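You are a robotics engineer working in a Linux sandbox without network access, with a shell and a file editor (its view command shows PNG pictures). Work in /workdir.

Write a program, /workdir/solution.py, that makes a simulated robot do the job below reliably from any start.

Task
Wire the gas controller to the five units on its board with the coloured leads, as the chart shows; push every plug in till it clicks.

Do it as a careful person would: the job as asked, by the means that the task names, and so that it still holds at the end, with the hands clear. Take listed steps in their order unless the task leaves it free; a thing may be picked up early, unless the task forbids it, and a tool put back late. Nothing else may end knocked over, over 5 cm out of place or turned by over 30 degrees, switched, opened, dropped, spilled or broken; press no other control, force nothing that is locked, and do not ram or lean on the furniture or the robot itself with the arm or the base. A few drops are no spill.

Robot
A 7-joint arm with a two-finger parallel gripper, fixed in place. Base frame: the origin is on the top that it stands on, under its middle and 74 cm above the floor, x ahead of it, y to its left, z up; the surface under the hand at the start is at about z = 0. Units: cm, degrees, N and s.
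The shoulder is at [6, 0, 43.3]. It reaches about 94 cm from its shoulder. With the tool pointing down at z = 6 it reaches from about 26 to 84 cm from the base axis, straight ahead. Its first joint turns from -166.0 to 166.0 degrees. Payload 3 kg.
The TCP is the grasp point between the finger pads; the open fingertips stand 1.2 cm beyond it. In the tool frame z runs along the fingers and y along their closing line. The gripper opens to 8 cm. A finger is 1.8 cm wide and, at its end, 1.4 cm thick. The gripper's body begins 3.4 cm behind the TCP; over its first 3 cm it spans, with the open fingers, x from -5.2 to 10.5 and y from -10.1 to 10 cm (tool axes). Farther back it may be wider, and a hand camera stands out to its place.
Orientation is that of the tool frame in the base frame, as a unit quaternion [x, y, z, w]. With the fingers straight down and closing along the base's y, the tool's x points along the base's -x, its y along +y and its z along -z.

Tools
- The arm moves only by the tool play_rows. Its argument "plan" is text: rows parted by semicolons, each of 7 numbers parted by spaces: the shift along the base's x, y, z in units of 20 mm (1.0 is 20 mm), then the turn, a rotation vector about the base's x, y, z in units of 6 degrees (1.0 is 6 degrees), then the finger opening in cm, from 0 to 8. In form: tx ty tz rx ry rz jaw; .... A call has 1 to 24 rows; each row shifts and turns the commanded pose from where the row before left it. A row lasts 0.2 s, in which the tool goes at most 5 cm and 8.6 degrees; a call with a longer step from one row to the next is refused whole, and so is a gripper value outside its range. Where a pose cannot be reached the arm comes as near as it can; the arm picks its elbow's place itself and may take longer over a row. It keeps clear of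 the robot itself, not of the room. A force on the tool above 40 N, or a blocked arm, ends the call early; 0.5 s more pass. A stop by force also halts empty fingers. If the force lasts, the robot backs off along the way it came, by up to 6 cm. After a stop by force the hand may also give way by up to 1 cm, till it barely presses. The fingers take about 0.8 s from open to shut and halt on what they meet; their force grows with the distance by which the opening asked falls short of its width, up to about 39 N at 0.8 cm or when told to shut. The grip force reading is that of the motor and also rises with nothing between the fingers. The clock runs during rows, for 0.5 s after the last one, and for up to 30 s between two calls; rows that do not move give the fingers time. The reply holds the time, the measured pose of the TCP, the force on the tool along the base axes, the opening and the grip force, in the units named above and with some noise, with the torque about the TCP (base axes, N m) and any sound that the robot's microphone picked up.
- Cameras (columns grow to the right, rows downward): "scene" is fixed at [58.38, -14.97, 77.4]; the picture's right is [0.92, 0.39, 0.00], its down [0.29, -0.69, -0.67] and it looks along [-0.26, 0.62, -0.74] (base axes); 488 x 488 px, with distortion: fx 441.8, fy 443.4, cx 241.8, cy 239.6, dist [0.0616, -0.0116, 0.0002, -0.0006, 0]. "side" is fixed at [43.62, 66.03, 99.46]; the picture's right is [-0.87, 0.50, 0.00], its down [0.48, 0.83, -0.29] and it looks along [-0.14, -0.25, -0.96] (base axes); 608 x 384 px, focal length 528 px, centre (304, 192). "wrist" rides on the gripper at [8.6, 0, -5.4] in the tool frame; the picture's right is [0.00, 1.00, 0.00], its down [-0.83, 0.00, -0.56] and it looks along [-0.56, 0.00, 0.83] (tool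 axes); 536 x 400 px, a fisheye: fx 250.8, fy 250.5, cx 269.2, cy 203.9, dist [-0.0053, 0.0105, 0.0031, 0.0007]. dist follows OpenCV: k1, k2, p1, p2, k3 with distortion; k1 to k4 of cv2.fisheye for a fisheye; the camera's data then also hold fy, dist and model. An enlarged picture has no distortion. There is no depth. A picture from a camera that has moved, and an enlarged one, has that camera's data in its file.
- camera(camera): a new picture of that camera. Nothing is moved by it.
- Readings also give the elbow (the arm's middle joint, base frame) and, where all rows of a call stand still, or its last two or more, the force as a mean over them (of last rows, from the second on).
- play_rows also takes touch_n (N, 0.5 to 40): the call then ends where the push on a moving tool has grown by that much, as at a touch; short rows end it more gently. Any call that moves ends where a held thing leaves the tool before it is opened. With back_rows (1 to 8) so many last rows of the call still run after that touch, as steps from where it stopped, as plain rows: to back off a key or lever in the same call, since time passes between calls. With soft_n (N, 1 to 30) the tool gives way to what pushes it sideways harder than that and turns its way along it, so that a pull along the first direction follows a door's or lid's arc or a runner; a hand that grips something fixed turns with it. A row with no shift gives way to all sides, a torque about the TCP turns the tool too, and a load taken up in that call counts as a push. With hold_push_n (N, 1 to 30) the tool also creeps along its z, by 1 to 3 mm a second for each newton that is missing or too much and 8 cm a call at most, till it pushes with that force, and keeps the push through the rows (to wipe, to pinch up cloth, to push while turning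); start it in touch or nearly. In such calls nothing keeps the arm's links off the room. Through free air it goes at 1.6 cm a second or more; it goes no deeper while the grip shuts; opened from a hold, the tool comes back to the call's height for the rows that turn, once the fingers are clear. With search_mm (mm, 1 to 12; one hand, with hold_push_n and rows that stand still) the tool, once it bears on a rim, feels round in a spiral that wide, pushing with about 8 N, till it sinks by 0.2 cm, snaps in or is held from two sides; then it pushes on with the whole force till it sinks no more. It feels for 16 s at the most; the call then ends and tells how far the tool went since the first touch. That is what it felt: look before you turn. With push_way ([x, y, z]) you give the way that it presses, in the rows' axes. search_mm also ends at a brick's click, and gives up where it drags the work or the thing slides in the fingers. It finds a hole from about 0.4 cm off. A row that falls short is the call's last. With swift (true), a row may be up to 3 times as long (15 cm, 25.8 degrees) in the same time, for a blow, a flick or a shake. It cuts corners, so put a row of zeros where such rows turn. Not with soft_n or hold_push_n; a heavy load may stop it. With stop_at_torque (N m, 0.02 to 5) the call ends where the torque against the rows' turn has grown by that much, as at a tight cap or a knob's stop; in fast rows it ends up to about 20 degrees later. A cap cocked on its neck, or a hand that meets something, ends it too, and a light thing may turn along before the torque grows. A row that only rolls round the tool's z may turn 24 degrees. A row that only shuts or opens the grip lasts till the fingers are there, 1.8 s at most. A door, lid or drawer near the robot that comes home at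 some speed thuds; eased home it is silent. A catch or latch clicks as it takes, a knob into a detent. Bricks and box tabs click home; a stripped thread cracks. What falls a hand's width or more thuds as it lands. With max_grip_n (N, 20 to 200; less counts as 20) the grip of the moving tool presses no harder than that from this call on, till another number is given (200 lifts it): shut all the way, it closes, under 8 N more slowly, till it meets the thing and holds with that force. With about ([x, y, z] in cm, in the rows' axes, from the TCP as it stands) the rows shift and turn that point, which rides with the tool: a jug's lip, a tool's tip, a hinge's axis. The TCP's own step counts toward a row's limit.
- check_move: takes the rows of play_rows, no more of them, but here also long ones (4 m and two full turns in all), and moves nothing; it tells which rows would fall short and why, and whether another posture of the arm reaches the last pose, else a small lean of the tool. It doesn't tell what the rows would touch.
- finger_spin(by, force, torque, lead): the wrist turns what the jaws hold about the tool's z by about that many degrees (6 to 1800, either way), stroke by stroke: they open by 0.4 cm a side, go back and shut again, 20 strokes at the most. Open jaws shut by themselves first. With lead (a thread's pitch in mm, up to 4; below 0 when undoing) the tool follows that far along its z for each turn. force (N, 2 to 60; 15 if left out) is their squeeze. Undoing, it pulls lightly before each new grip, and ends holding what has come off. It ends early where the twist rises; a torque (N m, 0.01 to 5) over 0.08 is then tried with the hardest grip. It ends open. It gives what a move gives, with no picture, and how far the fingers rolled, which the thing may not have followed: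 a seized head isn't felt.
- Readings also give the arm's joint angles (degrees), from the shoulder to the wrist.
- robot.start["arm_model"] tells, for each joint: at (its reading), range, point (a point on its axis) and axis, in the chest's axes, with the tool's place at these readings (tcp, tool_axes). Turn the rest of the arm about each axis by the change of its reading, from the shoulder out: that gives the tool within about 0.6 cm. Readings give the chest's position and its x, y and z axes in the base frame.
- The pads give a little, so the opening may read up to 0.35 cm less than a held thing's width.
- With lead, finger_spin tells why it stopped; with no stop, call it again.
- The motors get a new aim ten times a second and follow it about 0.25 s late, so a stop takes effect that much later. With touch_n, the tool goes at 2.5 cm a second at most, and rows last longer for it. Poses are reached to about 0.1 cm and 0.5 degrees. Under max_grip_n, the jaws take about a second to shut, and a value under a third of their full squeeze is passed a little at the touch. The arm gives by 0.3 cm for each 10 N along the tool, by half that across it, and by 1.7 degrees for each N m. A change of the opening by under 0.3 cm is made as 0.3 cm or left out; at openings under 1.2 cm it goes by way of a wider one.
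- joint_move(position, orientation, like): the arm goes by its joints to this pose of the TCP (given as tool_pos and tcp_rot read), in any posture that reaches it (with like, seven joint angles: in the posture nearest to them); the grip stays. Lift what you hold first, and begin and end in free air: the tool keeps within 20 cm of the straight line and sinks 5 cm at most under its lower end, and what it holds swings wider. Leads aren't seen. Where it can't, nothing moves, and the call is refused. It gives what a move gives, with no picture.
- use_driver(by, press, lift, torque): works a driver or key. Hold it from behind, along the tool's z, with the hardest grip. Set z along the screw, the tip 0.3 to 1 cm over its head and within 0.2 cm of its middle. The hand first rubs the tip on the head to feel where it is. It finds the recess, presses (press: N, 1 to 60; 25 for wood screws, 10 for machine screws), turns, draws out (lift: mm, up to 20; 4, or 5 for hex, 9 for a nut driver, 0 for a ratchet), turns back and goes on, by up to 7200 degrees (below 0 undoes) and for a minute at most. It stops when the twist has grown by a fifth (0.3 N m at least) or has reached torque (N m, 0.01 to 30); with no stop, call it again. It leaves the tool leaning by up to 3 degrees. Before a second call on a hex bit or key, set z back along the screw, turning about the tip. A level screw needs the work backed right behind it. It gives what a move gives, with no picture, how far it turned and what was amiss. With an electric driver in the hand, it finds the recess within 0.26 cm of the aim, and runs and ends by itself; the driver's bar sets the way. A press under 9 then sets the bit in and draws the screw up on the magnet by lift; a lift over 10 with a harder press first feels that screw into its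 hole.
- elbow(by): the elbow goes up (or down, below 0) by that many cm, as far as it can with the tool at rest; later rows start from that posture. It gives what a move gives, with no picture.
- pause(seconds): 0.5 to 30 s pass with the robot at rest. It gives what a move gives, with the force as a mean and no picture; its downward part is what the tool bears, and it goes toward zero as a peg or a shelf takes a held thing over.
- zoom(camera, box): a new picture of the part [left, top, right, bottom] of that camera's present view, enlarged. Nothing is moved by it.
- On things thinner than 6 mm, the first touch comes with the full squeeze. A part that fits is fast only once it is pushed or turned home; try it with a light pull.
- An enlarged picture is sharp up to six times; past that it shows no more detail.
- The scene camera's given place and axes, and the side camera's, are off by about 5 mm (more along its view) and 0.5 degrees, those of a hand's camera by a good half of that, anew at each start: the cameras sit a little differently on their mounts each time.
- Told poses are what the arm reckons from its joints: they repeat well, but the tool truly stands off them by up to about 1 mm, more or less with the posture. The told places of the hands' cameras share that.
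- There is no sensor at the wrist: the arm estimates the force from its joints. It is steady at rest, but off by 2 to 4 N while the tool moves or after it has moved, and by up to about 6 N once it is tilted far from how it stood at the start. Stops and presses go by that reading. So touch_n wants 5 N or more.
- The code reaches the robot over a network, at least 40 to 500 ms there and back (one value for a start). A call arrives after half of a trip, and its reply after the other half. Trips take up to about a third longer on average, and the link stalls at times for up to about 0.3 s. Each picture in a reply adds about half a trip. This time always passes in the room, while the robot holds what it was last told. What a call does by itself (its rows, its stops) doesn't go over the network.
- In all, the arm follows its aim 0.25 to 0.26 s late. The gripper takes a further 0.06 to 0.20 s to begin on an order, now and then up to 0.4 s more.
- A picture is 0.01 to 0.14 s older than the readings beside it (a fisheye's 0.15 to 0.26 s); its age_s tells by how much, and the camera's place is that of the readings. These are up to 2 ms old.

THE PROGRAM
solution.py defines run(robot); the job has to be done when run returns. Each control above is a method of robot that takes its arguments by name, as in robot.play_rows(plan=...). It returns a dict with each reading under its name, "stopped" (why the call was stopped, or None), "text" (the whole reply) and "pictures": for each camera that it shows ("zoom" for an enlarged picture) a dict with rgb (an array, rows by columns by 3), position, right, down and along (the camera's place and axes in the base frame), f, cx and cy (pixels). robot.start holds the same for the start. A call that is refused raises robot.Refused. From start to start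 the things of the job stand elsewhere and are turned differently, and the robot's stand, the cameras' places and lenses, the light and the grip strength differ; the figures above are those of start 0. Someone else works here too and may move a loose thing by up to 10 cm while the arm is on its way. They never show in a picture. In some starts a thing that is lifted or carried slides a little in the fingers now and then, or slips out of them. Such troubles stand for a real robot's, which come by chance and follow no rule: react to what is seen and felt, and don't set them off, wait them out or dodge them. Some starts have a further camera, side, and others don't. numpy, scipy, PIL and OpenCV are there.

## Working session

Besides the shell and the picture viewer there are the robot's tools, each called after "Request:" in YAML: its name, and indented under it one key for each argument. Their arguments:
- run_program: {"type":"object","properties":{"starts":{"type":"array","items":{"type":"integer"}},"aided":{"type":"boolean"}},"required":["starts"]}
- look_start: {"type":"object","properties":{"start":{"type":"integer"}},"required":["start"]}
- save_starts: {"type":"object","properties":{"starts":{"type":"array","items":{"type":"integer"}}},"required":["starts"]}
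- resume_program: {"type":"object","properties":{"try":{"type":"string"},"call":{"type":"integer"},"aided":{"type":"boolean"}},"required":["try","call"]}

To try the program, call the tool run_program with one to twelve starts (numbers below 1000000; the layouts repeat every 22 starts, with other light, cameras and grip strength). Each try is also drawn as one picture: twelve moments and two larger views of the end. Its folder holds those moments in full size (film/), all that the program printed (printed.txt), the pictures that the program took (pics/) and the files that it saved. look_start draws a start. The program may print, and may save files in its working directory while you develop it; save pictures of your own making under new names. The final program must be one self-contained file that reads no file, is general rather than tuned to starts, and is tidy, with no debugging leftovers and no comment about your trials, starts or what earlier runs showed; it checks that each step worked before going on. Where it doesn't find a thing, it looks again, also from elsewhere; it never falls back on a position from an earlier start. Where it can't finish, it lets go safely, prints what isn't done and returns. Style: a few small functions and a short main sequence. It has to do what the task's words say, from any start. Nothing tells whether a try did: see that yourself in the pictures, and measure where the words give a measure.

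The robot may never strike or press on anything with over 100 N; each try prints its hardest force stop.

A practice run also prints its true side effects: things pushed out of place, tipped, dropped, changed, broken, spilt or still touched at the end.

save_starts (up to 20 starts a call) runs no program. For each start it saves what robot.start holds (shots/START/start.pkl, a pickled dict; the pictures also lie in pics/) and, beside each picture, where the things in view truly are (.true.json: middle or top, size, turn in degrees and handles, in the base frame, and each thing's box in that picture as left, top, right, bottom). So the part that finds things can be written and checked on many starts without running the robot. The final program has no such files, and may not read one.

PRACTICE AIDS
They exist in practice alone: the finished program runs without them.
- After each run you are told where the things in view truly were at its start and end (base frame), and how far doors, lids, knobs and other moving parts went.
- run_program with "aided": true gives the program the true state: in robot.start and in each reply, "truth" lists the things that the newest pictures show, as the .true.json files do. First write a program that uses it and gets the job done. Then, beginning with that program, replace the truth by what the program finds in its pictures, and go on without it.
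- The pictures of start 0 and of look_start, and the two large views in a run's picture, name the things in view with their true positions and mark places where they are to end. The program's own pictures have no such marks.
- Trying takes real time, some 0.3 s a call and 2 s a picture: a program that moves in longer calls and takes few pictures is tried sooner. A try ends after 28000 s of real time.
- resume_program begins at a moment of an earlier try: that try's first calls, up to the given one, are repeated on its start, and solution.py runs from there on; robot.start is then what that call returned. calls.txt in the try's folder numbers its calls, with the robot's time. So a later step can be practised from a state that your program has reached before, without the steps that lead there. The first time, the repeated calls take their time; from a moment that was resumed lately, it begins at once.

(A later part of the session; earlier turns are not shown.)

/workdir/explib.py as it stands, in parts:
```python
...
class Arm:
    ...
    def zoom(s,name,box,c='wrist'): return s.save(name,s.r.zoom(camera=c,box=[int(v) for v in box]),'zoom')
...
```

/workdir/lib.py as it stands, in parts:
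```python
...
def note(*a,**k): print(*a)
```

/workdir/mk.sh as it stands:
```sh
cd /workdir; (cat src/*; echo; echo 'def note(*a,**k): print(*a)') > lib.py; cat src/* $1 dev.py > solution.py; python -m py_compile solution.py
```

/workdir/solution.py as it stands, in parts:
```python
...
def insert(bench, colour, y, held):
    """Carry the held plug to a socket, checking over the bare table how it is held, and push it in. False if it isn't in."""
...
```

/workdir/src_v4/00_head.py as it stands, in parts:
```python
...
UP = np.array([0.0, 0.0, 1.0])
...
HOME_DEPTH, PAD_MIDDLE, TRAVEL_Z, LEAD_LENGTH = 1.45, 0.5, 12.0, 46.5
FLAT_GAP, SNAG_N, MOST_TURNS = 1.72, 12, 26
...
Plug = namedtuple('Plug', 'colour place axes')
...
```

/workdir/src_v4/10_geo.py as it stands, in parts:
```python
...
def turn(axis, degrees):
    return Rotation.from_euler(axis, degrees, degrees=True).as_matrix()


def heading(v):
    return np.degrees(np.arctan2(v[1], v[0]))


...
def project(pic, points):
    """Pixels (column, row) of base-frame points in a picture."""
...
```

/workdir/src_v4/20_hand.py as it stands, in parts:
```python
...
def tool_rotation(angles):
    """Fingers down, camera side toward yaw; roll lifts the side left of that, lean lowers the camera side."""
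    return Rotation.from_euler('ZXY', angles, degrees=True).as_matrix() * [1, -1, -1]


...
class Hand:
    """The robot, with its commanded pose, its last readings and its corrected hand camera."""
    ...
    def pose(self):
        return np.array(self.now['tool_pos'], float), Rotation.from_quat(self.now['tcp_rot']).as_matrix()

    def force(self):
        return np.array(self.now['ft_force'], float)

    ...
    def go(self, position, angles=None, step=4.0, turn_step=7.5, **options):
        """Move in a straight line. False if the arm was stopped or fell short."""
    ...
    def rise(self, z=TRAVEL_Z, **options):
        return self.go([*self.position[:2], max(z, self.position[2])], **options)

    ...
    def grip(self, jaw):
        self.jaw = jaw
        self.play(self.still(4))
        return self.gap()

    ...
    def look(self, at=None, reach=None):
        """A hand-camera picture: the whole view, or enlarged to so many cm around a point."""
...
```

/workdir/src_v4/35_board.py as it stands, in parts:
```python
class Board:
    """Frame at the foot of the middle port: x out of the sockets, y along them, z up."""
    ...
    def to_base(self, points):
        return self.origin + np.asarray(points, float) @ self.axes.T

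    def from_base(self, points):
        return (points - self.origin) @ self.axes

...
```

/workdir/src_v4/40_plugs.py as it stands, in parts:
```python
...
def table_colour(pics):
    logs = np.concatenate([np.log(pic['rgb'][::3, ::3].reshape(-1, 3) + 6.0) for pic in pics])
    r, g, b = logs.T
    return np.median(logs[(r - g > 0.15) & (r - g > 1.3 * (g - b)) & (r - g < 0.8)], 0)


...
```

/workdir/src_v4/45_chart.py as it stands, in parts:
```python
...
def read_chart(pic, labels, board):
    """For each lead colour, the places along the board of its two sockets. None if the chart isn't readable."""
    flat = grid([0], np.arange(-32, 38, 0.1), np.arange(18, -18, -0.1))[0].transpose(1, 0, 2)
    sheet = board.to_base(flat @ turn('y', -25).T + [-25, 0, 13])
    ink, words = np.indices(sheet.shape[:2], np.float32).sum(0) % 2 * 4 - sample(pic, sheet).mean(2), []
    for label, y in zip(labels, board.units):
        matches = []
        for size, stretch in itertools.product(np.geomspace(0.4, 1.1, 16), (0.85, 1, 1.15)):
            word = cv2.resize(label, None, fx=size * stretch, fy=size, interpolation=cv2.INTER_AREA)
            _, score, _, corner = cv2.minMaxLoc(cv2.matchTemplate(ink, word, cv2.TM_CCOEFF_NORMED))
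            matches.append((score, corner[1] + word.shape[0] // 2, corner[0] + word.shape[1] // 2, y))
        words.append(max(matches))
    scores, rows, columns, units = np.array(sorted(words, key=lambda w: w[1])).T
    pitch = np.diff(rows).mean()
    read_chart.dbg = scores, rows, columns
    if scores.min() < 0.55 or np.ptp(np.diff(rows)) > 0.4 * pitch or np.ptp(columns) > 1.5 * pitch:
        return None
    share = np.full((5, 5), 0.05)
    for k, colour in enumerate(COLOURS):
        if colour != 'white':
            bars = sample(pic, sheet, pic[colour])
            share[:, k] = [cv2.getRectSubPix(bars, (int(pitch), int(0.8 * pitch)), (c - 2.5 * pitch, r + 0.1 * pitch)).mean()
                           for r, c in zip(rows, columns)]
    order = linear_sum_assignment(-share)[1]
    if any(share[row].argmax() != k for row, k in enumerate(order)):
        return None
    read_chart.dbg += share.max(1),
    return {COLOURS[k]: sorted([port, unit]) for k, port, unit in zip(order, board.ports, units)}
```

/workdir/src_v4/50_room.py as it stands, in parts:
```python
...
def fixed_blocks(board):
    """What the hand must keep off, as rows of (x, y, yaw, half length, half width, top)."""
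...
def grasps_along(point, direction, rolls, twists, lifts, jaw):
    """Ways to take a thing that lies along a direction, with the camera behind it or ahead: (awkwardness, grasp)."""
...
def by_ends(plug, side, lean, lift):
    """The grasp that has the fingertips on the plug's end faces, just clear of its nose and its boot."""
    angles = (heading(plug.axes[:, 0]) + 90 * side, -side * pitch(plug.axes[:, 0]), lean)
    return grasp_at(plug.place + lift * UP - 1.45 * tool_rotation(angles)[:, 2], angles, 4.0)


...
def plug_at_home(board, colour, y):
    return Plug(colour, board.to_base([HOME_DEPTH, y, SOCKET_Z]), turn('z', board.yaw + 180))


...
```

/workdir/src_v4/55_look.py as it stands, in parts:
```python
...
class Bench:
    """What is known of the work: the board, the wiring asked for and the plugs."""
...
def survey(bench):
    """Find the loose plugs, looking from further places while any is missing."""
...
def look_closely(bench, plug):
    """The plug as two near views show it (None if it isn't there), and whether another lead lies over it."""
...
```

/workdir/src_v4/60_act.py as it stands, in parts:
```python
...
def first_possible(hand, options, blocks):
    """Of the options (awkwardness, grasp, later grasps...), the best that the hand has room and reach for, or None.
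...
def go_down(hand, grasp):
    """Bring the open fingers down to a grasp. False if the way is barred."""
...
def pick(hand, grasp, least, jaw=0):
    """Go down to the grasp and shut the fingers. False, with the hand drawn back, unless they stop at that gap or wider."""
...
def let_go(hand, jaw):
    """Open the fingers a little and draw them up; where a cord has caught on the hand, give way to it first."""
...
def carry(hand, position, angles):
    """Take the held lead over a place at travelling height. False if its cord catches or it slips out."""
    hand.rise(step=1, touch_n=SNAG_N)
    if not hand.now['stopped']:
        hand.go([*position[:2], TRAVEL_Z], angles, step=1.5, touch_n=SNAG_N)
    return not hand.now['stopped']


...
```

```bash
cd /workdir && ls runs | tail -14; ls runs/037_start50 | head; ls runs/037_start50/pics | wc -l; sed -n '1,3p;275,282p' runs/037_start50/calls.txt | cut -c1-300; tail -1 runs/037_start50/calls.txt | cut -c1-200; cat rp.py; cat xr.py | head -60; cat shw.py; python -m pyflakes --version; nproc
```

```text
036_start6
036_start8
037_start44
037_start46
037_start48
037_start50
037_start52
037_start53
037_start56
037_start58
037_start62
037_start63
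037_start64
037_start65
calls.txt
film
film.png
log.pkl
notes.txt
pics
printed.txt
solution.py
444
1 2.2 s play_rows
2 5.5 s play_rows
3 8.7 s play_rows
275 485.9 s play_rows
276 490.3 s play_rows
277 491.5 s play_rows
278 492.8 s play_rows
279 495.6 s play_rows
280 497.4 s play_rows
281 499.0 s play_rows
282 501.8 s play_rows
1204 2362.4 s play_rows
import pickle,cv2,numpy as np
def fat(rep):
    rep=dict(rep); rep['pictures']={c:{**p,'rgb':cv2.imdecode(p['rgb'],1)} for c,p in rep.get('pictures',{}).items()}; return rep
def load(d): return pickle.load(open(d+'/log.pkl','rb'))
def pics(d):
    "all hand pictures of a run, with tool pose and truth"
    from scipy.spatial.transform import Rotation
    out=[];now=None
    for i,(n,k,rep) in enumerate(load(d)):
        if 'tool_pos' in rep: now=rep
        if n=='start': continue
        for c,p in fat(rep)['pictures'].items():
            if c in('wrist','zoom'):
                out.append({**p,'told':p,'pose':(np.array(now['tool_pos'],float),Rotation.from_quat(now['tcp_rot']).as_matrix()),'truth':rep.get('truth'),'call':i,'kind':c,'gap':now['finger_gap']})
    return out
class Replay:
    class Refused(Exception): pass
    def __init__(s,d): s.log=load(d); s.start=fat(s.log[0][2]); s.i=0
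    def __getattr__(s,name):
        def call(**k):
            s.i+=1
            if s.i>=len(s.log) or s.log[s.i][0]!=name: raise KeyboardInterrupt('replay diverged at %d'%s.i)
            return fat(s.log[s.i][2])
        return call

def resumed(robot,origin,yaw,err):
    robot.start={**robot.start,'pictures':robot.camera(camera='wrist')['pictures'],'arm_model':{'point':[[6,0,0]],'range':[[-209,119]]*7}}
    hand=Hand(robot); hand.mount_error=np.array(err); board=Board(origin,yaw); board.units=[-25.5,-16.5,15,22.5,30]; board.ports=[-6.4,-3.2,0,3.2,6.4]
    hand.rise(); hand.go(board.to_base([22,4,18]),(yaw,0,0))
    return Bench(hand,board,table_colour([hand.look()]),{})
def tell(robot,tag,name,near,cam='wrist'):
    robot.camera(camera=cam); T=[t for t in robot.log[-1][2]['truth'] if t['name']==name+' plug']
    t=min(T,key=lambda t:np.linalg.norm(t['centre']-near)); note(tag,t['centre'],t['foot_top_z'],t['tilt'],t['yaw']); return np.array(t['centre'])
import sys,pickle,cv2,numpy as np,glob,functools
# args: run:call ... (call with suffix w: the last whole wrist picture before it, offset by /k)
@functools.lru_cache(2)
def L(r): return pickle.load(open(glob.glob('runs/'+r.replace('_','_start'))[0]+'/log.pkl','rb'))
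ims=[];H=330
for a in sys.argv[1:]:
    if ':' in a: r,a=a.split(':')
    log=L(r); i=int(a)
    while not log[i][2]['pictures']: i-=1
    p=list(log[i][2]['pictures'].values())[0]; im=cv2.imdecode(p['rgb'],1)[...,::-1]
    im=(255*(im/255.)**.75).astype(np.uint8)
    im=cv2.resize(im,None,fx=H/im.shape[0],fy=H/im.shape[0],interpolation=cv2.INTER_AREA); cv2.putText(im,r+':'+str(i),(5,20),0,.55,(0,255,255),2); ims.append(im)
rows=[];cur=[]
for im in ims:
    if sum(x.shape[1] for x in cur)+im.shape[1]>1340: rows.append(cur);cur=[]
    cur.append(im)
rows.append(cur); W=max(sum(x.shape[1] for x in r) for r in rows)
cv2.imwrite('v.png',np.vstack([np.hstack(r+[np.zeros((H,W-sum(x.shape[1] for x in r),3),np.uint8)]) for r in rows]))
2
python3.13: No module named pyflakes
```

```bash
cd /workdir && python tab.py runs/037_start*; grep -n "" runs/037_start50/notes.txt | sed -n '30,110p' | cut -c1-220
```

```text
037_start44 b15 32:ge 69:Fp | b3 115:ge 150:Fp | w-25 282:L50Su 327:FpP1 | w-3 384:Su 426:Su 468:Su 510:Du 554:Du 596:Su 638:Sur 760:Su 802:Su 844:Su 884:Fp
037_start46 b3 66:gnT15_ 101:FpP1 | r22 157:gnt 197:gnt 237:gnt 277:gnt 317:gnt 397:gnT19_ 454:Su 764:Fp | w-3 535:cT4_ 566:Fp
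037_start48 b3 70:gnT15_ 105:Fp | r0 184:ge 213:Fp
037_start50 w-25 26:FpP1 | r0 165:cT19_ 196:Fp | b15 236:gnT27_ 296:SnT2_ 344:Su 393:SnT17_ 472:Su 706:Su 834:Su 999:Su 1084:Su 1167:Su | b3 514:SuoT4_ 570:SnT2_ 620:Su 663:Su 749:Su 791:Su 876:Su 1041:Su 1126:Su
037_start52 g-16 267:cT5o 293:cT5_ 324:Fp | y30 409:gnT2_ 558:Fp
037_start53 b15 109:gnT7_ 248:Fp
037_start56 y30 107:gnT3_ 179:Fp | r22 259:FSLIP 282:Fp | w-25 362:FpP1 | g-6 501:cT6_ 532:Fp
037_start58 b3 66:FpP1
037_start62 b15 26:Snt 110:Snt 195:gnt 253:gnt 332:ront 519:gnT18_ 747:Fp | b3 408:F_ 439:Su 479:Fp | r22 787:cT6_ 818:Surr 867:Su 909:Du 949:Fp | r0 992:ge 1021:Su 1062:Su 1104:Fp
037_start63 w-25 32:ge 61:Fp | w-3 104:Su 146:Su 188:Su 230:Su 271:Sur 314:Fp | b3 473:ge 502:Fp
037_start64 r23 25:ge 56:Fp | w-3 261:ge 292:Fp
037_start65 b15 26:ge 57:Fp | r22 218:gnT5_ 384:gnT2_ 525:gnT2_ 656:gnT2_ 802:Fp | w-3 930:cT18_ 963:gnT18_ 998:Fp
30:165 == red to 0 0
31:169 close red m0.80 covered
32:174 shift 19 30 [-91.32   0.     0.  ]
33:182 lay [ 13.92 -17.77   0.65] -> [ 14.5  -13.25   0.8 ] hand [17.16  7.48  1.48] -6 22
34:196 loose g(26,-20) b(22,-9) g(24,28) y(21,-27) y(19,20) r(12,-12) b(5,30) 
35:196 == red to 0 1
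36:200 close red m1.00 
37:208 grasp [-110.66    0.    -10.44] gap 1.73 [-2.7 -0.3 -1.2] cover 0.00 
38:213 hold red m0.94 [-0.08  0.05 -0.15]
39:222  push [ 0.04 -0.01 -0.01] 1 [ 87.  41. -12. 128.  53.  20.  27.]
40:224  rock [ 0.03 -0.02  0.01] [13.3 -0.5 -3.8] 1
41:236 loose g(26,-19) g(24,28) y(21,-27) y(19,20) b(22,-7) b(5,31) 
42:236 == blue to 15 0
43:240 close blue m1.00 
44:240 nograsp
45:269 byends 0 None
46:274 shift 27 30 [-30.47   0.     0.  ]
47:282 lay [-8.84 26.02  0.65] -> [7.75 7.5  0.8 ] hand [ 25.23 -12.01   1.48] -18 -47
48:286    ! row 8: TOUCH [-1.4, 0.7, 3.1] [45.3 33.2  1.9]
49:296 loose g(26,-20) g(24,28) y(20,-25) y(19,19) b(3,17) b(12,-4) 
50:296 == blue to 15 1
51:300 close blue m0.84 
52:309 grasp [153.43   0.   -21.97] gap 1.54 [0.1 0.7 3. ] cover 0.00 
53:317 byends -1 None
54:322 shift 2 28 [-34.57   0.     8.  ]
55:330 lay [ 3.81 16.96  1.12] -> [14.  21.   0.8] hand [13.68 17.04  1.48] -60 26
56:344 loose g(26,-20) y(20,-25) g(24,28) y(19,19) b(13,23) b(12,-4) 
57:344 == blue to 15 2
58:348 close blue m0.81 
59:356 grasp [-69.22   0.     7.11] gap 1.52 [-2.5  0.5 -1.5] cover 0.00 
60:373 byends 1 [(array([12.1 , 22.67,  2.81]), array([ 21.39,  -0.74, -22.  ])), (array([13.27, 17.07,  2.71]), array([ -5.38,   0.  , -22.  ]))]
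61:379   ends 2.67
62:393 loose g(26,-20) y(19,19) g(24,28) y(20,-25) b(10,22) b(12,-4) 
63:393 == blue to 15 3
64:397 close blue m0.85 
65:405 grasp [-63.35   0.     6.78] gap 1.52 [-1.5  0.1  0.1] cover 0.00 
66:445 byends -1 None
67:450 shift 17 28 [-51.35   0.     0.  ]
68:458 lay [ 7.69 20.6   0.65] -> [19.75 -9.75  0.8 ] hand [ 26.73 -27.31   1.48] -17 -43
69:472 loose g(26,-20) y(19,19) y(20,-25) g(24,28) b(20,-2) b(12,-5) 
70:472 == blue to 15 4
71:476 close blue m0.88 
72:484 grasp [-80.25   0.     6.59] gap 1.52 [-1.4  0.5 -0.5] cover 0.00 
73:492 byends 1 [(array([21.96, -2.07,  2.31]), array([190.  ,   1.79, -48.  ])), (array([13.15, 16.83,  2.65]), array([174.41,  -0.  ,  26.  ]))]
74:499   ends 2.67
75:514 loose g(26,-20) y(19,19) y(20,-25) g(24,27) b(15,18) b(15,-5) 
76:514 == blue to 3 0
77:518 close blue m0.74 
78:526 grasp [-42.66   0.    -4.51] gap 1.54 [-1.8 -0.3  0.2] cover 0.00 
79:534 byends 1 [(array([16.1 , -4.48,  2.3 ]), array([-142.67,   -7.69,  -48.  ])), (array([ 20.66, -19.89,   2.65]), array([-170.31,    0.  ,   26.  ]))]
80:539    ! row 10: TOUCH [-1.6, -2.2, 1.1] [35.9 40.7  2.8]
81:539 missed 4.05 [-0.11  0.16  0.46]
82:547 shift 4 24 [-102.66    0.    -12.  ]
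83:552    ! row 10: TOUCH [-0.6, -0.6, 0.4] [32.2 45.3  1.8]
84:556 lay [10.9  -5.67  0.92] -> [ 14.  -28.5   0.8] hand [ 14.14 -22.5    1.47] 11 -5
85:570 loose g(26,-20) g(24,28) y(19,19) y(20,-25) b(14,10) b(18,-26) 
86:570 == blue to 3 1
87:574 close blue m0.58 
88:583 grasp [155.62 -17.    13.82] gap 1.54 [-1.4  1.6 -0.3] cover 0.01 
89:591 byends -1 None
90:596 shift 2 24 [151.62   0.     8.  ]
91:605 lay [ 18.3  -25.84   1.31] -> [ 22.75 -30.     0.8 ] hand [ 21.91 -26.12   1.48] -49 151
92:609    ! row 4: TOUCH [-1.2, 1.6, 1.0] [41.9 18.8  2.9]
93:620 loose g(26,-20) y(19,19) g(24,28) b(14,10) b(23,-28) y(21,-25) 
94:620 == blue to 3 2
95:624 close blue m0.72 
96:633 grasp [132.92   0.   -10.24] gap 1.54 [-0.5 -0.2  0.3] cover 0.00 
97:642 byends 1 [(array([ 23.01, -28.83,   2.65]), array([-135.23,  -13.78,   26.  ])), (array([ 20.19, -29.82,   2.2 ]), array([-173.04,    0.  ,  -48.  ]))]
98:648   ends 2.69
99:652    ! row 8: TOUCH [1.7, 0.0, -1.4] [40.3 15.3  2.6]
100:663 loose g(26,-20) y(21,-24) y(19,19) g(24,28) b(17,-26) b(14,10) 
101:663 == blue to 3 3
102:667 close blue m0.75 
103:676 grasp [136.83   0.    -2.19] gap 1.54 [-2.9  1.4  1.1] cover 0.00 
104:685 byends -1 [(array([ 16.28, -26.91,   2.68]), array([-134.44,   -8.2 ,   26.  ])), (array([ 26.64, -26.58,   2.2 ]), array([-162.99,    0.  ,  -48.  ]))]
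105:691   ends 2.69
106:695    ! row 8: TOUCH [0.6, -2.1, 0.0] [46.6 18.5  2.5]
107:706 loose g(26,-20) g(24,28) y(19,19) b(25,-26) b(14,10) y(21,-25) 
108:706 == blue to 15 5
109:710 close blue m0.90 
110:718 grasp [-68.     0.     7.22] gap 1.52 [-2.7 -0.2 -0.2] cover 0.00 
```

```bash
cd /workdir && grep -n "" runs/037_start63/notes.txt | sed -n '1,62p' | cut -c1-200; echo; awk '$1>=280 && $1<=900' runs/037_start44/notes.txt | cut -c1-200 | grep -v "^[0-9]* ==" 
```

```text
1:1    ! row 1: the arm was blocked (arm near the robot's body) [0.0, 0.0, 0.3] [-3.4 40.9 33.5]
2:19 board [20.02 45.    0.  ] -0.04 [-0.03 -0.05  0.28  0.1  -0.07  0.22]
3:26 short 9
4:32 loose g(21,-14) y(19,24) w(11,9) y(19,-23) b(7,17) g(15,33) b(6,-29) r(12,-23) r(11,24) w(-0,-36) 
5:32 == white to -25 0
6:36 close white m1.00 
7:36 nograsp
8:41 byends 0 [(array([  0.31, -36.77,   2.56]), array([-15.08,   1.09,  22.  ])), (array([ 19.47, -29.86,   2.71]), array([10.7, -0. , 22. ]))]
9:47   ends 2.7
10:61 loose g(21,-14) w(11,7) y(19,24) w(19,-31) b(7,17) y(19,-23) g(15,33) r(11,24) r(12,-23) b(6,-30) 
11:61 == white to -25 1
12:65 close white m1.00 
13:74 grasp [152.59   0.     7.32] gap 1.71 [0.3 0.1 1.3] cover 0.00 
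14:80 hold white m0.99 [ 0.08 -0.02 -0.06]
15:89  push [-0.2   0.01  0.12] 1 [  33.   36.   16.  167.   15.  -19. -148.]
16:91  rock [-0.23  0.02  0.12] [13.3 -4.9 -3.4] 1
17:97 untwist [  56.   19.   -3.  124.    2.   37. -128.]
18:98    -> [  52.    6.   -4.  129.    0.   45. -133.]
19:104 loose g(21,-14) y(19,24) w(8,7) b(7,17) r(12,-23) y(19,-23) g(15,33) r(11,24) b(6,-30) 
20:104 == white to -3 0
21:108 close white m0.94 
22:116 grasp [-83.1   -7.     5.59] gap 1.52 [1.6 0.4 1.4] cover 0.00 
23:124 byends 1 [(array([9.69, 7.39, 2.2 ]), array([183.99,   1.45, -48.  ])), (array([13.19, 11.53,  2.65]), array([161.14,  -0.  ,  26.  ]))]
24:131   ends 2.7
25:146 loose g(21,-14) y(19,24) w(15,11) g(15,33) b(7,20) y(19,-23) r(11,24) r(10,-22) b(7,-26) 
26:146 == white to -3 1
27:150 close white m0.86 
28:158 grasp [-109.45    0.      4.91] gap 1.52 [0.5 0.3 0.4] cover 0.00 
29:166 byends -1 [(array([16.78, 10.55,  2.25]), array([160.24,   2.47, -48.  ])), (array([22.01, 12.17,  2.65]), array([150.23,  -0.  ,  26.  ]))]
30:173   ends 2.7
31:188 loose g(21,-14) y(19,24) b(7,20) y(19,-23) w(24,11) g(15,33) r(11,25) r(10,-21) b(7,-23) 
32:188 == white to -3 2
33:192 close white m0.85 
34:200 grasp [-119.96    0.      5.13] gap 1.52 [ 1.6 -1.4  0.1] cover 0.00 
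35:208 byends 1 [(array([23.22, 11.67,  2.65]), array([150.6 ,   2.69,  26.  ])), (array([25.18,  5.41,  2.2 ]), array([144.61,  -0.  , -48.  ]))]
36:215   ends 2.7
37:230 loose g(21,-14) y(19,24) y(19,-23) w(23,8) g(14,33) r(11,25) b(8,20) r(10,-22) b(6,-25) 
38:230 == white to -3 3
39:234 close white m0.88 
40:242 grasp [-137.97    0.      4.32] gap 1.56 [ 0.7 -1.   0.2] cover 0.00 
41:251 byends -1 [(array([23.62,  7.61,  2.53]), array([-45.9 ,  -5.39,  26.  ])), (array([24.21,  4.7 ,  2.2 ]), array([-88.42,   0.  , -48.  ]))]
42:257   ends 2.7
43:271 loose g(21,-14) y(19,24) y(19,-23) w(25,4) g(14,33) b(8,21) r(11,25) r(10,-22) b(7,-24) 
44:271 == white to -3 4
45:275 close white m0.61 
46:284 grasp [-168.42    0.      2.85] gap 1.56 [ 1.7 -0.3  1. ] cover 0.00 
47:293 byends 1 [(array([25.06,  4.49,  2.48]), array([101.82,   5.01,  26.  ])), (array([25.23, 10.24,  2.2 ]), array([148.29,  -0.  , -48.  ]))]
48:299   ends 2.7
49:309    ! w 9 (row 9: the arm is stretched; short by 0.6 cm and 7.0 degrees) [0.5, 0.8, 0.7] [43.2 57.5 13.4]
50:314 loose g(21,-14) y(19,24) b(9,20) y(19,-23) g(15,33) r(11,24) w(23,12) r(10,-21) b(7,-22) 
51:314 == white to -3 5
52:318 close white m0.71 
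53:326 grasp [-76.08   0.     6.08] gap 1.75 [ 0.2 -1.9  0.6] cover 0.00 
54:331 hold white m0.99 [ 0.12 -0.04 -0.13]
55:340  push [-0.23 -0.    0.09] 1 [  42.   41.   20.  136.   -5.   12. -116.]
56:342  rock [-0.24 -0.01  0.07] [14.  -1.  -3.5] 1
57:353 loose g(21,-14) y(19,24) y(19,-23) g(15,33) r(11,25) b(9,21) r(10,-21) b(7,-23) 
58:353 == red to 22 0
59:357 close red m1.00 
60:365 grasp [-91.53   0.     5.86] gap 1.71 [ 1.  -1.9  0.8] cover 0.00 
61:370 hold red m1.00 [ 0.03 -0.01 -0.02]
62:379  push [-0.19 -0.01  0.03] 1 [ 62.  62.  17.  83. -17.  37. -96.]

282 loose g(24,12) w(17,12) y(18,21) w(3,-22) g(18,-34) y(16,-26) 
286 close white m0.93 
292    ! row 11: TOUCH [1.7, -0.9, 2.7] [23.1 23.6  2.2]
294    ! row 1: the force on the tool passed its limit at 50 N (the readings are from af [1.5, -0.2, 0.2] [22.8 23.6  2.6]
295 grasp [94.52 17.    8.45] gap 1.52 [ 1.5 -0.2  0.2] cover 0.00 
303 byends 1 [(array([  3.74, -21.78,   2.24]), array([-167.7 ,   -0.59,  -48.  ])), (array([ 21.4 , -30.11,   2.65]), array([-172.79,    0.  ,   26.  ]))]
310   ends 2.64
320 untwist [ 120.   51.  -72.  120.   60.   58. -164.]
321    -> [  47.    6.    0.  129.    0.   46. -133.]
327 loose g(24,12) w(22,-31) y(18,21) g(18,-34) w(17,13) y(16,-26) 
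331 close white m1.00 
339 grasp [-69.81   0.   -19.69] gap 1.72 [ 0.1 -1.5  1.6] cover 0.00 
344 hold white m0.89 [-0.21 -0.03 -0.2 ]
353  push [0.55 0.   0.11] 0 [ 93.  37. -27. 155.  97.  28. -29.]
355  rock [ 0.52 -0.01  0.09] [20.4  0.7 -0.8] 0
356  rock [ 0.49 -0.02  0.02] [18.7  2.8 -4.3] 0
358  rock [ 0.37 -0.01 -0.  ] [23.2 -1.1 -4.5] 0
365 socket white m0.81 [ 0.04 -0.08  0.01]
373  press [-0.64  0.07 -0.03] [30.5 -3.7 -9.8] 1.0 1
384 loose g(24,12) g(18,-34) y(18,21) w(17,13) y(16,-26) 
388 close white m0.81 
396 grasp [-86.83   0.     5.79] gap 1.52 [ 0.5 -1.5 -0.5] cover 0.00 
404 byends 1 [(array([16.03, 12.31,  2.82]), array([183.8 ,   0.68,  26.  ])), (array([14.62,  8.53,  2.2 ]), array([161.12,  -0.  , -48.  ]))]
411   ends 2.64
426 loose g(24,12) w(14,10) g(18,-34) y(18,21) y(16,-26) 
430 close white m0.89 
438 grasp [-83.76   0.     7.11] gap 1.52 [ 2.4  1.  -3.1] cover 0.00 
446 byends -1 [(array([16.07, 10.25,  2.44]), array([186.03,  -0.23, -48.  ])), (array([19.25,  9.65,  2.65]), array([151.91,  -0.  ,  26.  ]))]
453   ends 2.64
468 loose g(24,12) w(20,10) y(16,-26) g(18,-34) y(18,21) 
472 close white m0.95 
480 grasp [-114.49    0.      5.45] gap 1.52 [ 2.  -0.5  0.1] cover 0.00 
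488 byends 1 [(array([19.07, 10.28,  2.97]), array([157.43,   1.91,  26.  ])), (array([15.11,  8.01,  2.2 ]), array([160.11,  -0.  , -48.  ]))]
495   ends 2.68
510 loose g(24,12) y(16,-26) g(18,-34) y(18,21) w(15,10) 
514 close white m0.84 
522 grasp [-80.52   0.     6.69] gap 2.24 [ 1.6 -0.6  0.4] cover 0.00 
530 byends -1 [(array([16.88, 10.47,  2.52]), array([190.02,   0.9 , -48.  ])), (array([19.24, 10.15,  2.65]), array([152.24,  -0.  ,  26.  ]))]
537   ends 2.64
547 untwist [  87.   23.  -34.  124.   20.   39. -142.]
548    -> [  45.    5.    2.  130.    0.   45. -133.]
554 loose g(24,12) y(18,21) w(20,10) y(16,-26) g(18,-34) 
558 close white m0.94 
566 grasp [-112.13    0.      4.46] gap 2.24 [ 2.2  1.3 -1.7] cover 0.00 
574 byends 1 [(array([19.05, 10.4 ,  2.9 ]), array([159.05,   2.71,  26.  ])), (array([15.11,  8.01,  2.2 ]), array([160.11,  -0.  , -48.  ]))]
581   ends 2.68
596 loose g(24,12) y(18,21) w(16,9) y(16,-26) g(18,-34) 
600 close white m0.92 
608 grasp [-89.03   0.     5.78] gap 1.52 [2.4 0.3 0.1] cover 0.00 
616 byends -1 [(array([17.14,  9.16,  2.81]), array([ 0.23, -2.45, 26.  ])), (array([19.81,  4.94,  2.2 ]), array([-82.61,   0.  , -48.  ]))]
622   ends 2.64
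624    ! row 12: TOUCH [-2.1, 3.4, -4.2] [38.4 51.6 11.8]
638 loose g(24,12) y(18,21) w(16,9) y(16,-26) g(18,-34) 
642 close white m0.85 
650 grasp [-94.42   0.     1.64] gap 1.52 [ 2.3 -0.7 -1.9] cover 0.00 
658 byends 1 [(array([16.09,  9.47,  3.11]), array([175.07,   5.64,  26.  ])), (array([15.39, 15.08,  2.2 ]), array([162.98,  -0.  , -48.  ]))]
665   ends 2.64
674    ! w 8 (row 8: the arm is stretched; short by 0.4 cm and 7.0 degrees) [2.1, -0.1, 0.0] [36.3 61.1 13.4]
679 loose g(24,12) y(18,21) y(16,-26) g(18,-34) w(14,15) 
683 close yellow m1.00 
691 grasp [-90.62   0.     5.98] gap 1.72 [ 1.6 -0.5 -1.8] cover 0.00 
696 hold yellow m1.00 [ 0.04  0.07 -0.09]
705  push [-0.11 -0.01  0.03] 1 [  77.   77.    0.   50.    6.   53. -107.]
708  rock [-0.11 -0.03  0.06] [15.8  4.8 -5.3] 1
719 loose g(24,12) y(19,-7) g(18,-34) w(16,13) 
723 close yellow m1.00 
731 grasp [-92.24   0.    -9.49] gap 1.68 [0.6 0.2 0.4] cover 0.00 
736 hold yellow m0.99 [-0.08 -0.07 -0.18]
745  push [-0.08  0.04  0.  ] 1 [101.  49. -26. 116.  59.  32.  29.]
748  rock [-0.08  0.01  0.02] [14.7  2.5 -7. ] 1
760 loose g(24,12) w(16,12) g(18,-34) 
764 close white m0.96 
772 grasp [-90.     0.     9.35] gap 1.52 [ 0.7  1.2 -0.2] cover 0.00 
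780 byends -1 [(array([16.83, 12.47,  2.98]), array([ 1.12,  1.14, 26.  ])), (array([18.02,  4.18,  2.2 ]), array([-80.74,   0.  , -48.  ]))]
786   ends 2.64
788    ! row 16: TOUCH [-3.4, 3.2, -2.1] [37.4 49.9 11.9]
802 loose g(24,12) w(15,12) g(18,-34) 
806 close white m0.94 
814 grasp [-85.62   0.    -3.39] gap 1.52 [ 3.6 -0.1  3.1] cover 0.00 
822 byends 1 [(array([16.24, 12.79,  3.11]), array([  8.37, -10.26,  26.  ])), (array([18.75,  6.43,  2.2 ]), array([-79.92,   0.  , -48.  ]))]
828   ends 2.64
830    ! row 17: TOUCH [-1.3, 1.5, -2.1] [38.  52.1 11.8]
844 loose g(24,12) g(18,-34) w(15,12) 
848 close white m0.91 
856 grasp [-80.49   0.    -2.58] gap 1.52 [3.4 0.2 1.5] cover 0.00 
864 byends -1 [(array([16.64, 12.58,  3.38]), array([  9.89, -10.37,  26.  ])), (array([19.27,  6.18,  2.2 ]), array([-80.82,   0.  , -48.  ]))]
870   ends 2.64
884 loose g(24,12) g(18,-34) w(19,10) 
888 close white m0.84 
896 grasp [-135.42    0.     -9.53] gap 1.68 [1. 1. 3.] cover 0.00 
```

```bash
cd /workdir && cat > strip.py <<'EOF'
"""Build the final solution.py from src/ without the development notes."""
import ast, glob, re, sys
text = ''.join(open(f).read() for f in sorted(glob.glob('src/*.py')))
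lines = text.split('\n')
def is_dev(n):
    if isinstance(n, ast.Expr) and isinstance(n.value, ast.Call) and getattr(n.value.func, 'id', '') == 'note': return True
    if isinstance(n, ast.Assign) and getattr(n.targets[0], 'attr', '') == 'dbg': return True
    if isinstance(n, ast.AugAssign) and getattr(n.target, 'attr', '') == 'dbg': return True
    if isinstance(n, ast.If) and not n.orelse and all(map(is_dev, n.body)): return True
    return False
drop = set()
for n in ast.walk(ast.parse(text)):
    if is_dev(n): drop |= set(range(n.lineno - 1, n.end_lineno))
out = '\n'.join(l for i, l in enumerate(lines) if i not in drop).rstrip('\n') + '\n'
assert not re.search(r'\bnote\(|dbg', out)
tree = ast.parse(out)
names = {n.id for n in ast.walk(tree) if isinstance(n, ast.Name) and isinstance(n.ctx, ast.Load)} | {n.attr for n in ast.walk(tree) if isinstance(n, ast.Attribute)}
for n in ast.walk(tree):
    if isinstance(n, ast.FunctionDef):
        if n.name not in names and n.name not in ('run', '__init__'): print('unused function', n.name)
        stored = {m.id for m in ast.walk(n) if isinstance(m, ast.Name) and isinstance(m.ctx, ast.Store)} | {a.arg for a in n.args.args}
        loaded = {m.id for m in ast.walk(n) if isinstance(m, ast.Name) and isinstance(m.ctx, ast.Load)}
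        if stored - loaded - {'_', 'self'}: print('unused in', n.name, stored - loaded - {'_', 'self'})
for n in tree.body:
    if isinstance(n, ast.Assign):
        for m in ast.walk(n.targets[0]):
            if isinstance(m, ast.Name) and m.id not in names: print('unused constant', m.id)
open(sys.argv[1] if len(sys.argv) > 1 else 'solution.py', 'w').write(out)
print(out.count('\n'), 'lines, longest', max(map(len, out.split('\n'))))
EOF
python - <<'EOF'
import sys; sys.path.insert(0,'/workdir')
from ed import *
import re
s=open('/workdir/src/45_chart.py').read()
s=s.replace('pitch = np.diff','spacing = np.diff').replace('* pitch','* spacing').replace('int(pitch)','int(spacing)')
open('/workdir/src/45_chart.py','w').write(s)
EOF
grep -n "pitch\|spacing" src/45_chart.py; python strip.py /tmp/final.py; cat ed.py; cat x7.py | head -50; ls runs/037_start63/pics | head -5;  ls runs/037_start44/pics | head -5; sed -n 1,3p runs/037_start44/notes.txt; sed -n 1,3p runs/037_start50/notes.txt
```

```text
27:    spacing = np.diff(rows).mean()
29:    if scores.min() < 0.55 or np.ptp(np.diff(rows)) > 0.4 * spacing or np.ptp(columns) > 1.5 * spacing:
35:            share[:, k] = [cv2.getRectSubPix(bars, (int(spacing), int(0.8 * spacing)), (c - 2.5 * spacing, r + 0.1 * spacing)).mean()
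1126 lines, longest 148
def sub(f,a,b):
    f='/workdir/src/'+f; s=open(f).read(); assert s.count(a)==1,(f,a,s.count(a)); open(f,'w').write(s.replace(a,b))
def between(f,a,b,new):
    f='/workdir/src/'+f; s=open(f).read(); i=s.index(a); j=s.index(b,i) if b else len(s); open(f,'w').write(s[:i]+new+s[j:])

def push_in(bench, end, held):
    hand, (out, along, _) = bench.hand, bench.board.axes.T
    snaps = hand.snaps
    hand.play(hand.still(10), hold_push_n=9, push_way=(-out).tolist(), search_mm=4)
    hand.accept_pose()
    note(' push', (hand.pose()[0] - end.position) @ bench.board.axes, hand.snaps - snaps, np.round(hand.now['joint angles']))
    if hand.snaps == snaps and (hand.position - end.position) @ out > 0.55:
        hand.go(hand.position + 1.3 * out, step=0.5)
        return False
    return True
MOST_TURNS=14
000_scene.json
000_scene.png
000_side.json
000_side.png
000_wrist.json
000_scene.json
000_scene.png
000_side.json
000_side.png
000_wrist.json
19 board [20.05 44.97  0.  ] -0.02 [-0.1   0.35  0.3   0.21  0.17 -0.22]
26 short 9
32 loose g(24,12) y(18,21) g(18,-34) w(13,8) y(16,-26) b(7,-28) r(13,23) b(3,19) r(12,-24) w(1,-37) 
19 board [19.94 45.02  0.  ] 0.03 [ 0.04 -0.02  0.54 -0.26 -0.19  0.1 ]
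26 loose g(26,-20) b(23,-8) y(21,-27) g(24,28) y(19,20) w(4,12) w(7,-32) r(10,23) b(5,30) r(1,-24) 
26 == white to -25 0
```

```bash
cd /workdir && python shw.py 037_63:101 106 144 148 186 190 228 232 && echo ok
```

```text
ok
```

View /workdir/v.png

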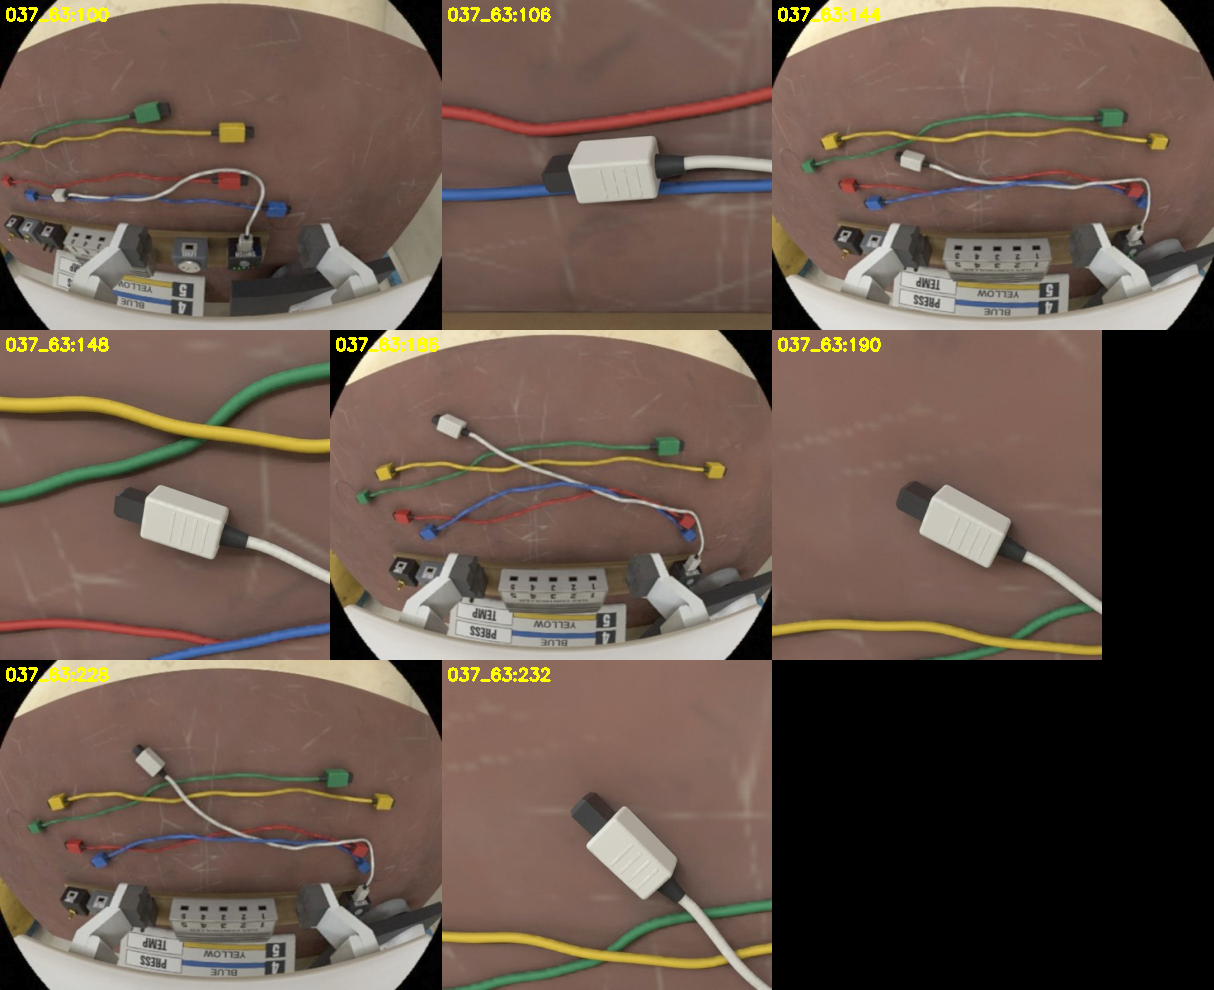

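```bash
cd /workdir && cat > x8.py <<'EOF'

def resumed(robot,origin,yaw,err):
    robot.start={**robot.start,'pictures':robot.camera(camera='wrist')['pictures'],'arm_model':{'point':[[6,0,0]],'range':[[-209,119]]*7}}
    hand=Hand(robot); hand.mount_error=np.array(err); board=Board(origin,yaw); board.units=[-25.5,-16.5,15,22.5,30]; board.ports=[-6.4,-3.2,0,3.2,6.4]
    hand.rise(); hand.go(board.to_base([22,4,18]),(yaw,0,0))
    wiring={'green':[-16.5,-6.4],'white':[-25.5,-3.2],'red':[0,22.5],'blue':[3.2,15],'yellow':[6.4,30]}
    return Bench(hand,board,table_colour([hand.look()]),wiring)

def state(bench, plug):
    hand=bench.hand; hand.jaw=8; hand.rise()
    plug,_=look_closely(bench,plug)
    if plug is None:
        survey(bench); plug=[p for p in bench.loose if p.colour==COL][0]; plug,_=look_closely(bench,plug)
    g=first_possible(hand,grasps_along(plug.place-0.3*plug.axes[:,0]+0.47*UP,plug.axes[:,0],(0,),(0,),(0,),lambda t:2.9),fixed_blocks(bench.board))[0]
    go_down(hand,g); gap=hand.grip(0); let_go(hand,2.9)
    note('STATE gap',gap,bench.board.from_base(plug.place),round(heading(plug.axes[:,0])))
    hand.jaw=8
    return look_closely(bench,plug)[0],gap

def shots(hand,plug,tag):
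    hand.look(plug,5); box=None
    pic=SIDE; uv=project(pic,plug); hand.robot.zoom(camera='side',box=[int(v) for v in (*np.clip(uv-70,0,None),*np.minimum(uv+70,[607,383]))]); note('shot',tag)

def roll(bench,plug,tip,spot,press,over=0):
    hand=bench.hand
    opts=[]
    for side,(a,b) in itertools.product((1,-1),((26,-48),(-48,26))):
        if np.sign(side*(a-b))==tip:
            g=by_ends(plug,side,a,-0.05),by_ends(spot,side,b,0.1)
            lean=max(tool_rotation(x.angles)[:,2]@bench.board.axes[:,0] for x in g)
            opts.append((10*lean,*g))
    f=first_possible(hand,opts,fixed_blocks(bench.board))
    if not f or not pick(hand,f[0],2.3): note('no grasp'); return
    note('ROLL',tip,'press',press,'over',over,f[0].angles,f[1].angles)
    carry(hand,f[1].position,f[1].angles)
    if over:
        more=f[1].angles+[0,0,over*np.sign(f[1].angles[2]-f[0].angles[2])]
        note('over',hand.go(hand.position,more)); hand.go([*f[1].position[:2],TRAVEL_Z],f[1].angles)
    hand.go([*hand.position[:2],f[1].position[2]+2],step=1,touch_n=SNAG_N)
    if press: hand.go([*hand.position[:2],f[1].position[2]-0.3],step=0.3,touch_n=10)
    else: hand.go([*hand.position[:2],f[1].position[2]+0.2],step=0.3,touch_n=8)
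    note('down',hand.force(),hand.pose()[0]-f[1].position)
    shots(hand,spot.place,'held')
    hand.grip(3.4); hand.look(spot.place,5); note('open',hand.force())
    hand.go(hand.position+2.5*UP,step=0.6); hand.look(spot.place,5); hand.rise(step=1)

def run(robot):
    global COL,SIDE
    COL='white'
    bench=resumed(robot,[20.02,45,0],-0.04,[-0.03,-0.05,0.28,0.1,-0.07,0.22]); hand=bench.hand
    SIDE=robot.camera(camera='side')['pictures']['side']
    bench.filled={-25.5:plug_at_home(bench.board,'white',-25.5)}
    survey(bench); plug=[p for p in bench.loose if p.colour==COL][0]
    plug,gap=state(bench,plug)
    spot=Plug(COL,bench.board.to_base([15.5,10,0.8]),turn('z',72))
    for tip,press,over in ((1,1,0),(-1,1,0),(1,1,35),(-1,1,35),(1,0,0),(-1,0,0)):
        roll(bench,plug,tip,spot,press,over)
        plug,gap=state(bench,spot)
EOF
sh mk.sh x8.py && echo built
```

```text
built
```

Request:
resume_program:
  try: "037_start63"
  call: 146

```text
start 63: the program ran to its end; ended at 831 s after 269 calls; force stops 0; side effects: none; picture: runs/038_start63/film.png
truly, at the start (base frame, cm): white lead middle [25.9, 31.2, 0.3]; white plug middle [19.6, 8.2, 0.8], turned 167.0 degrees; white plug middle [31.5, 54.3, 0.8], turned -14.0 degrees; green lead middle [38.4, 54.6, 0.3]; green plug middle [41.5, 31.0, 0.8], turned -173.0 degrees; green plug middle [34.5, 78.1, 0.8], turned 8.0 degrees; blue lead middle [24.0, 39.0, 0.4]; blue plug middle [25.8, 15.6, 0.8], turned -167.0 degrees; blue plug middle [27.5, 62.4, 0.8], turned -9.0 degrees; red lead middle [31.1, 45.8, 0.3]; red plug middle [31.9, 21.9, 0.8], turned -179.0 degrees; red plug middle [30.6, 69.6, 0.8], turned 0.0 degrees; yellow lead middle [38.8, 45.6, 0.4]; yellow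 plug middle [38.7, 21.7, 0.8], turned -179.0 degrees; yellow plug middle [38.9, 69.5, 0.8], turned 6.0 degrees; wiring chart middle [-5.2, 49.2, 13.3], turned 84.0 degrees
truly, at the end (base frame, cm): white lead middle [31.5, 32.7, 1.0]; white plug middle [21.2, 19.5, 3.4], turned 90.0 degrees; white plug middle [36.5, 55.1, 0.9], turned -29.0 degrees; green lead middle [38.4, 54.6, 0.3]; green plug middle [41.5, 31.0, 0.8], turned -173.0 degrees; green plug middle [34.5, 78.2, 0.8], turned 8.0 degrees; blue lead middle [30.6, 45.4, 0.7]; blue plug middle [27.2, 22.6, 0.8], turned 149.0 degrees; blue plug middle [26.5, 68.7, 0.8], turned 12.0 degrees; red lead middle [31.7, 46.1, 0.3]; red plug middle [29.6, 22.8, 0.8], turned 163.0 degrees; red plug middle [30.6, 69.8, 0.8], turned -1.0 degrees; yellow lead middle [39.0, 45.6, 0.4]; yellow plug middle [38.7, 21.7, 0.8], turned -178.0 degrees; yellow plug middle [38.9, 69.5, 0.8], turned 5.0 degrees; wiring chart middle [-5.2, 49.2, 13.3], turned 84.0 degrees
```

```bash
cd /workdir; cat runs/038_start63/notes.txt runs/038_start63/printed.txt | cut -c1-200
```

```text
27 STATE gap 1.52 [15.33 11.01  1.01] 71
39 ROLL 1 press 1 over 0 [160.52   2.4   26.  ] [162.  -0. -48.]
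43 down [ 2.1 -0.1  6.7] [0.1  0.04 0.01]
45 shot held
47 open [-0.1 -0.6  0. ]
66 STATE gap 1.52 [14.05 11.08  1.05] 70
78 ROLL -1 press 1 over 0 [159.46   2.39 -48.  ] [162.  -0.  26.]
82    ! row 9: TOUCH [0.7, -0.8, 1.0] [34.7 55.4  2.8]
82 down [ 0.7 -0.8  1. ] [0.01 0.11 0.1 ]
84 shot held
86 open [ 0.7 -0.9  1.1]
105 STATE gap 1.52 [16.53  9.8   1.25] 70
117 ROLL 1 press 1 over 35 [161.77   2.28  26.  ] [162.  -0. -48.]
120 over True
123 down [ 2.7 -2.4  6.8] [ 0.11 -0.04 -0.03]
125 shot held
127 open [ 0.8 -0.1 -0.1]
146 STATE gap 1.52 [13.92 11.04  1.02] 73
158 ROLL -1 press 1 over 35 [162.43   2.93 -48.  ] [162.  -0.  26.]
161 over True
164 down [-2.  -2.6  8.4] [-0.1   0.1   0.01]
166 shot held
168 open [ 2.  -0.4  1.2]
187 STATE gap 1.52 [16.67  9.75  1.25] 72
199 ROLL 1 press 0 over 0 [164.31   3.32  26.  ] [162.  -0. -48.]
203 down [ 0.3  0.  -0.1] [-0.01  0.07  0.24]
205 shot held
207 open [ 0.2 -0.1  0.1]
226 STATE gap 1.52 [13.92 10.83  0.98] 74
238 ROLL -1 press 0 over 0 [164.95   3.69 -48.  ] [162.  -0.  26.]
242 down [ 1.7 -1.2  4. ] [-0.06 -0.    0.2 ]
244 shot held
246 open [ 1.2 -0.3  1.1]
265 STATE gap 1.56 [16.47  9.79  1.12] 72
```

```bash
cd /workdir && python shw.py 038_63:44 45 47 49 83 84 86 88 165 166 168 170 && echo ok
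```

```text
ok
```

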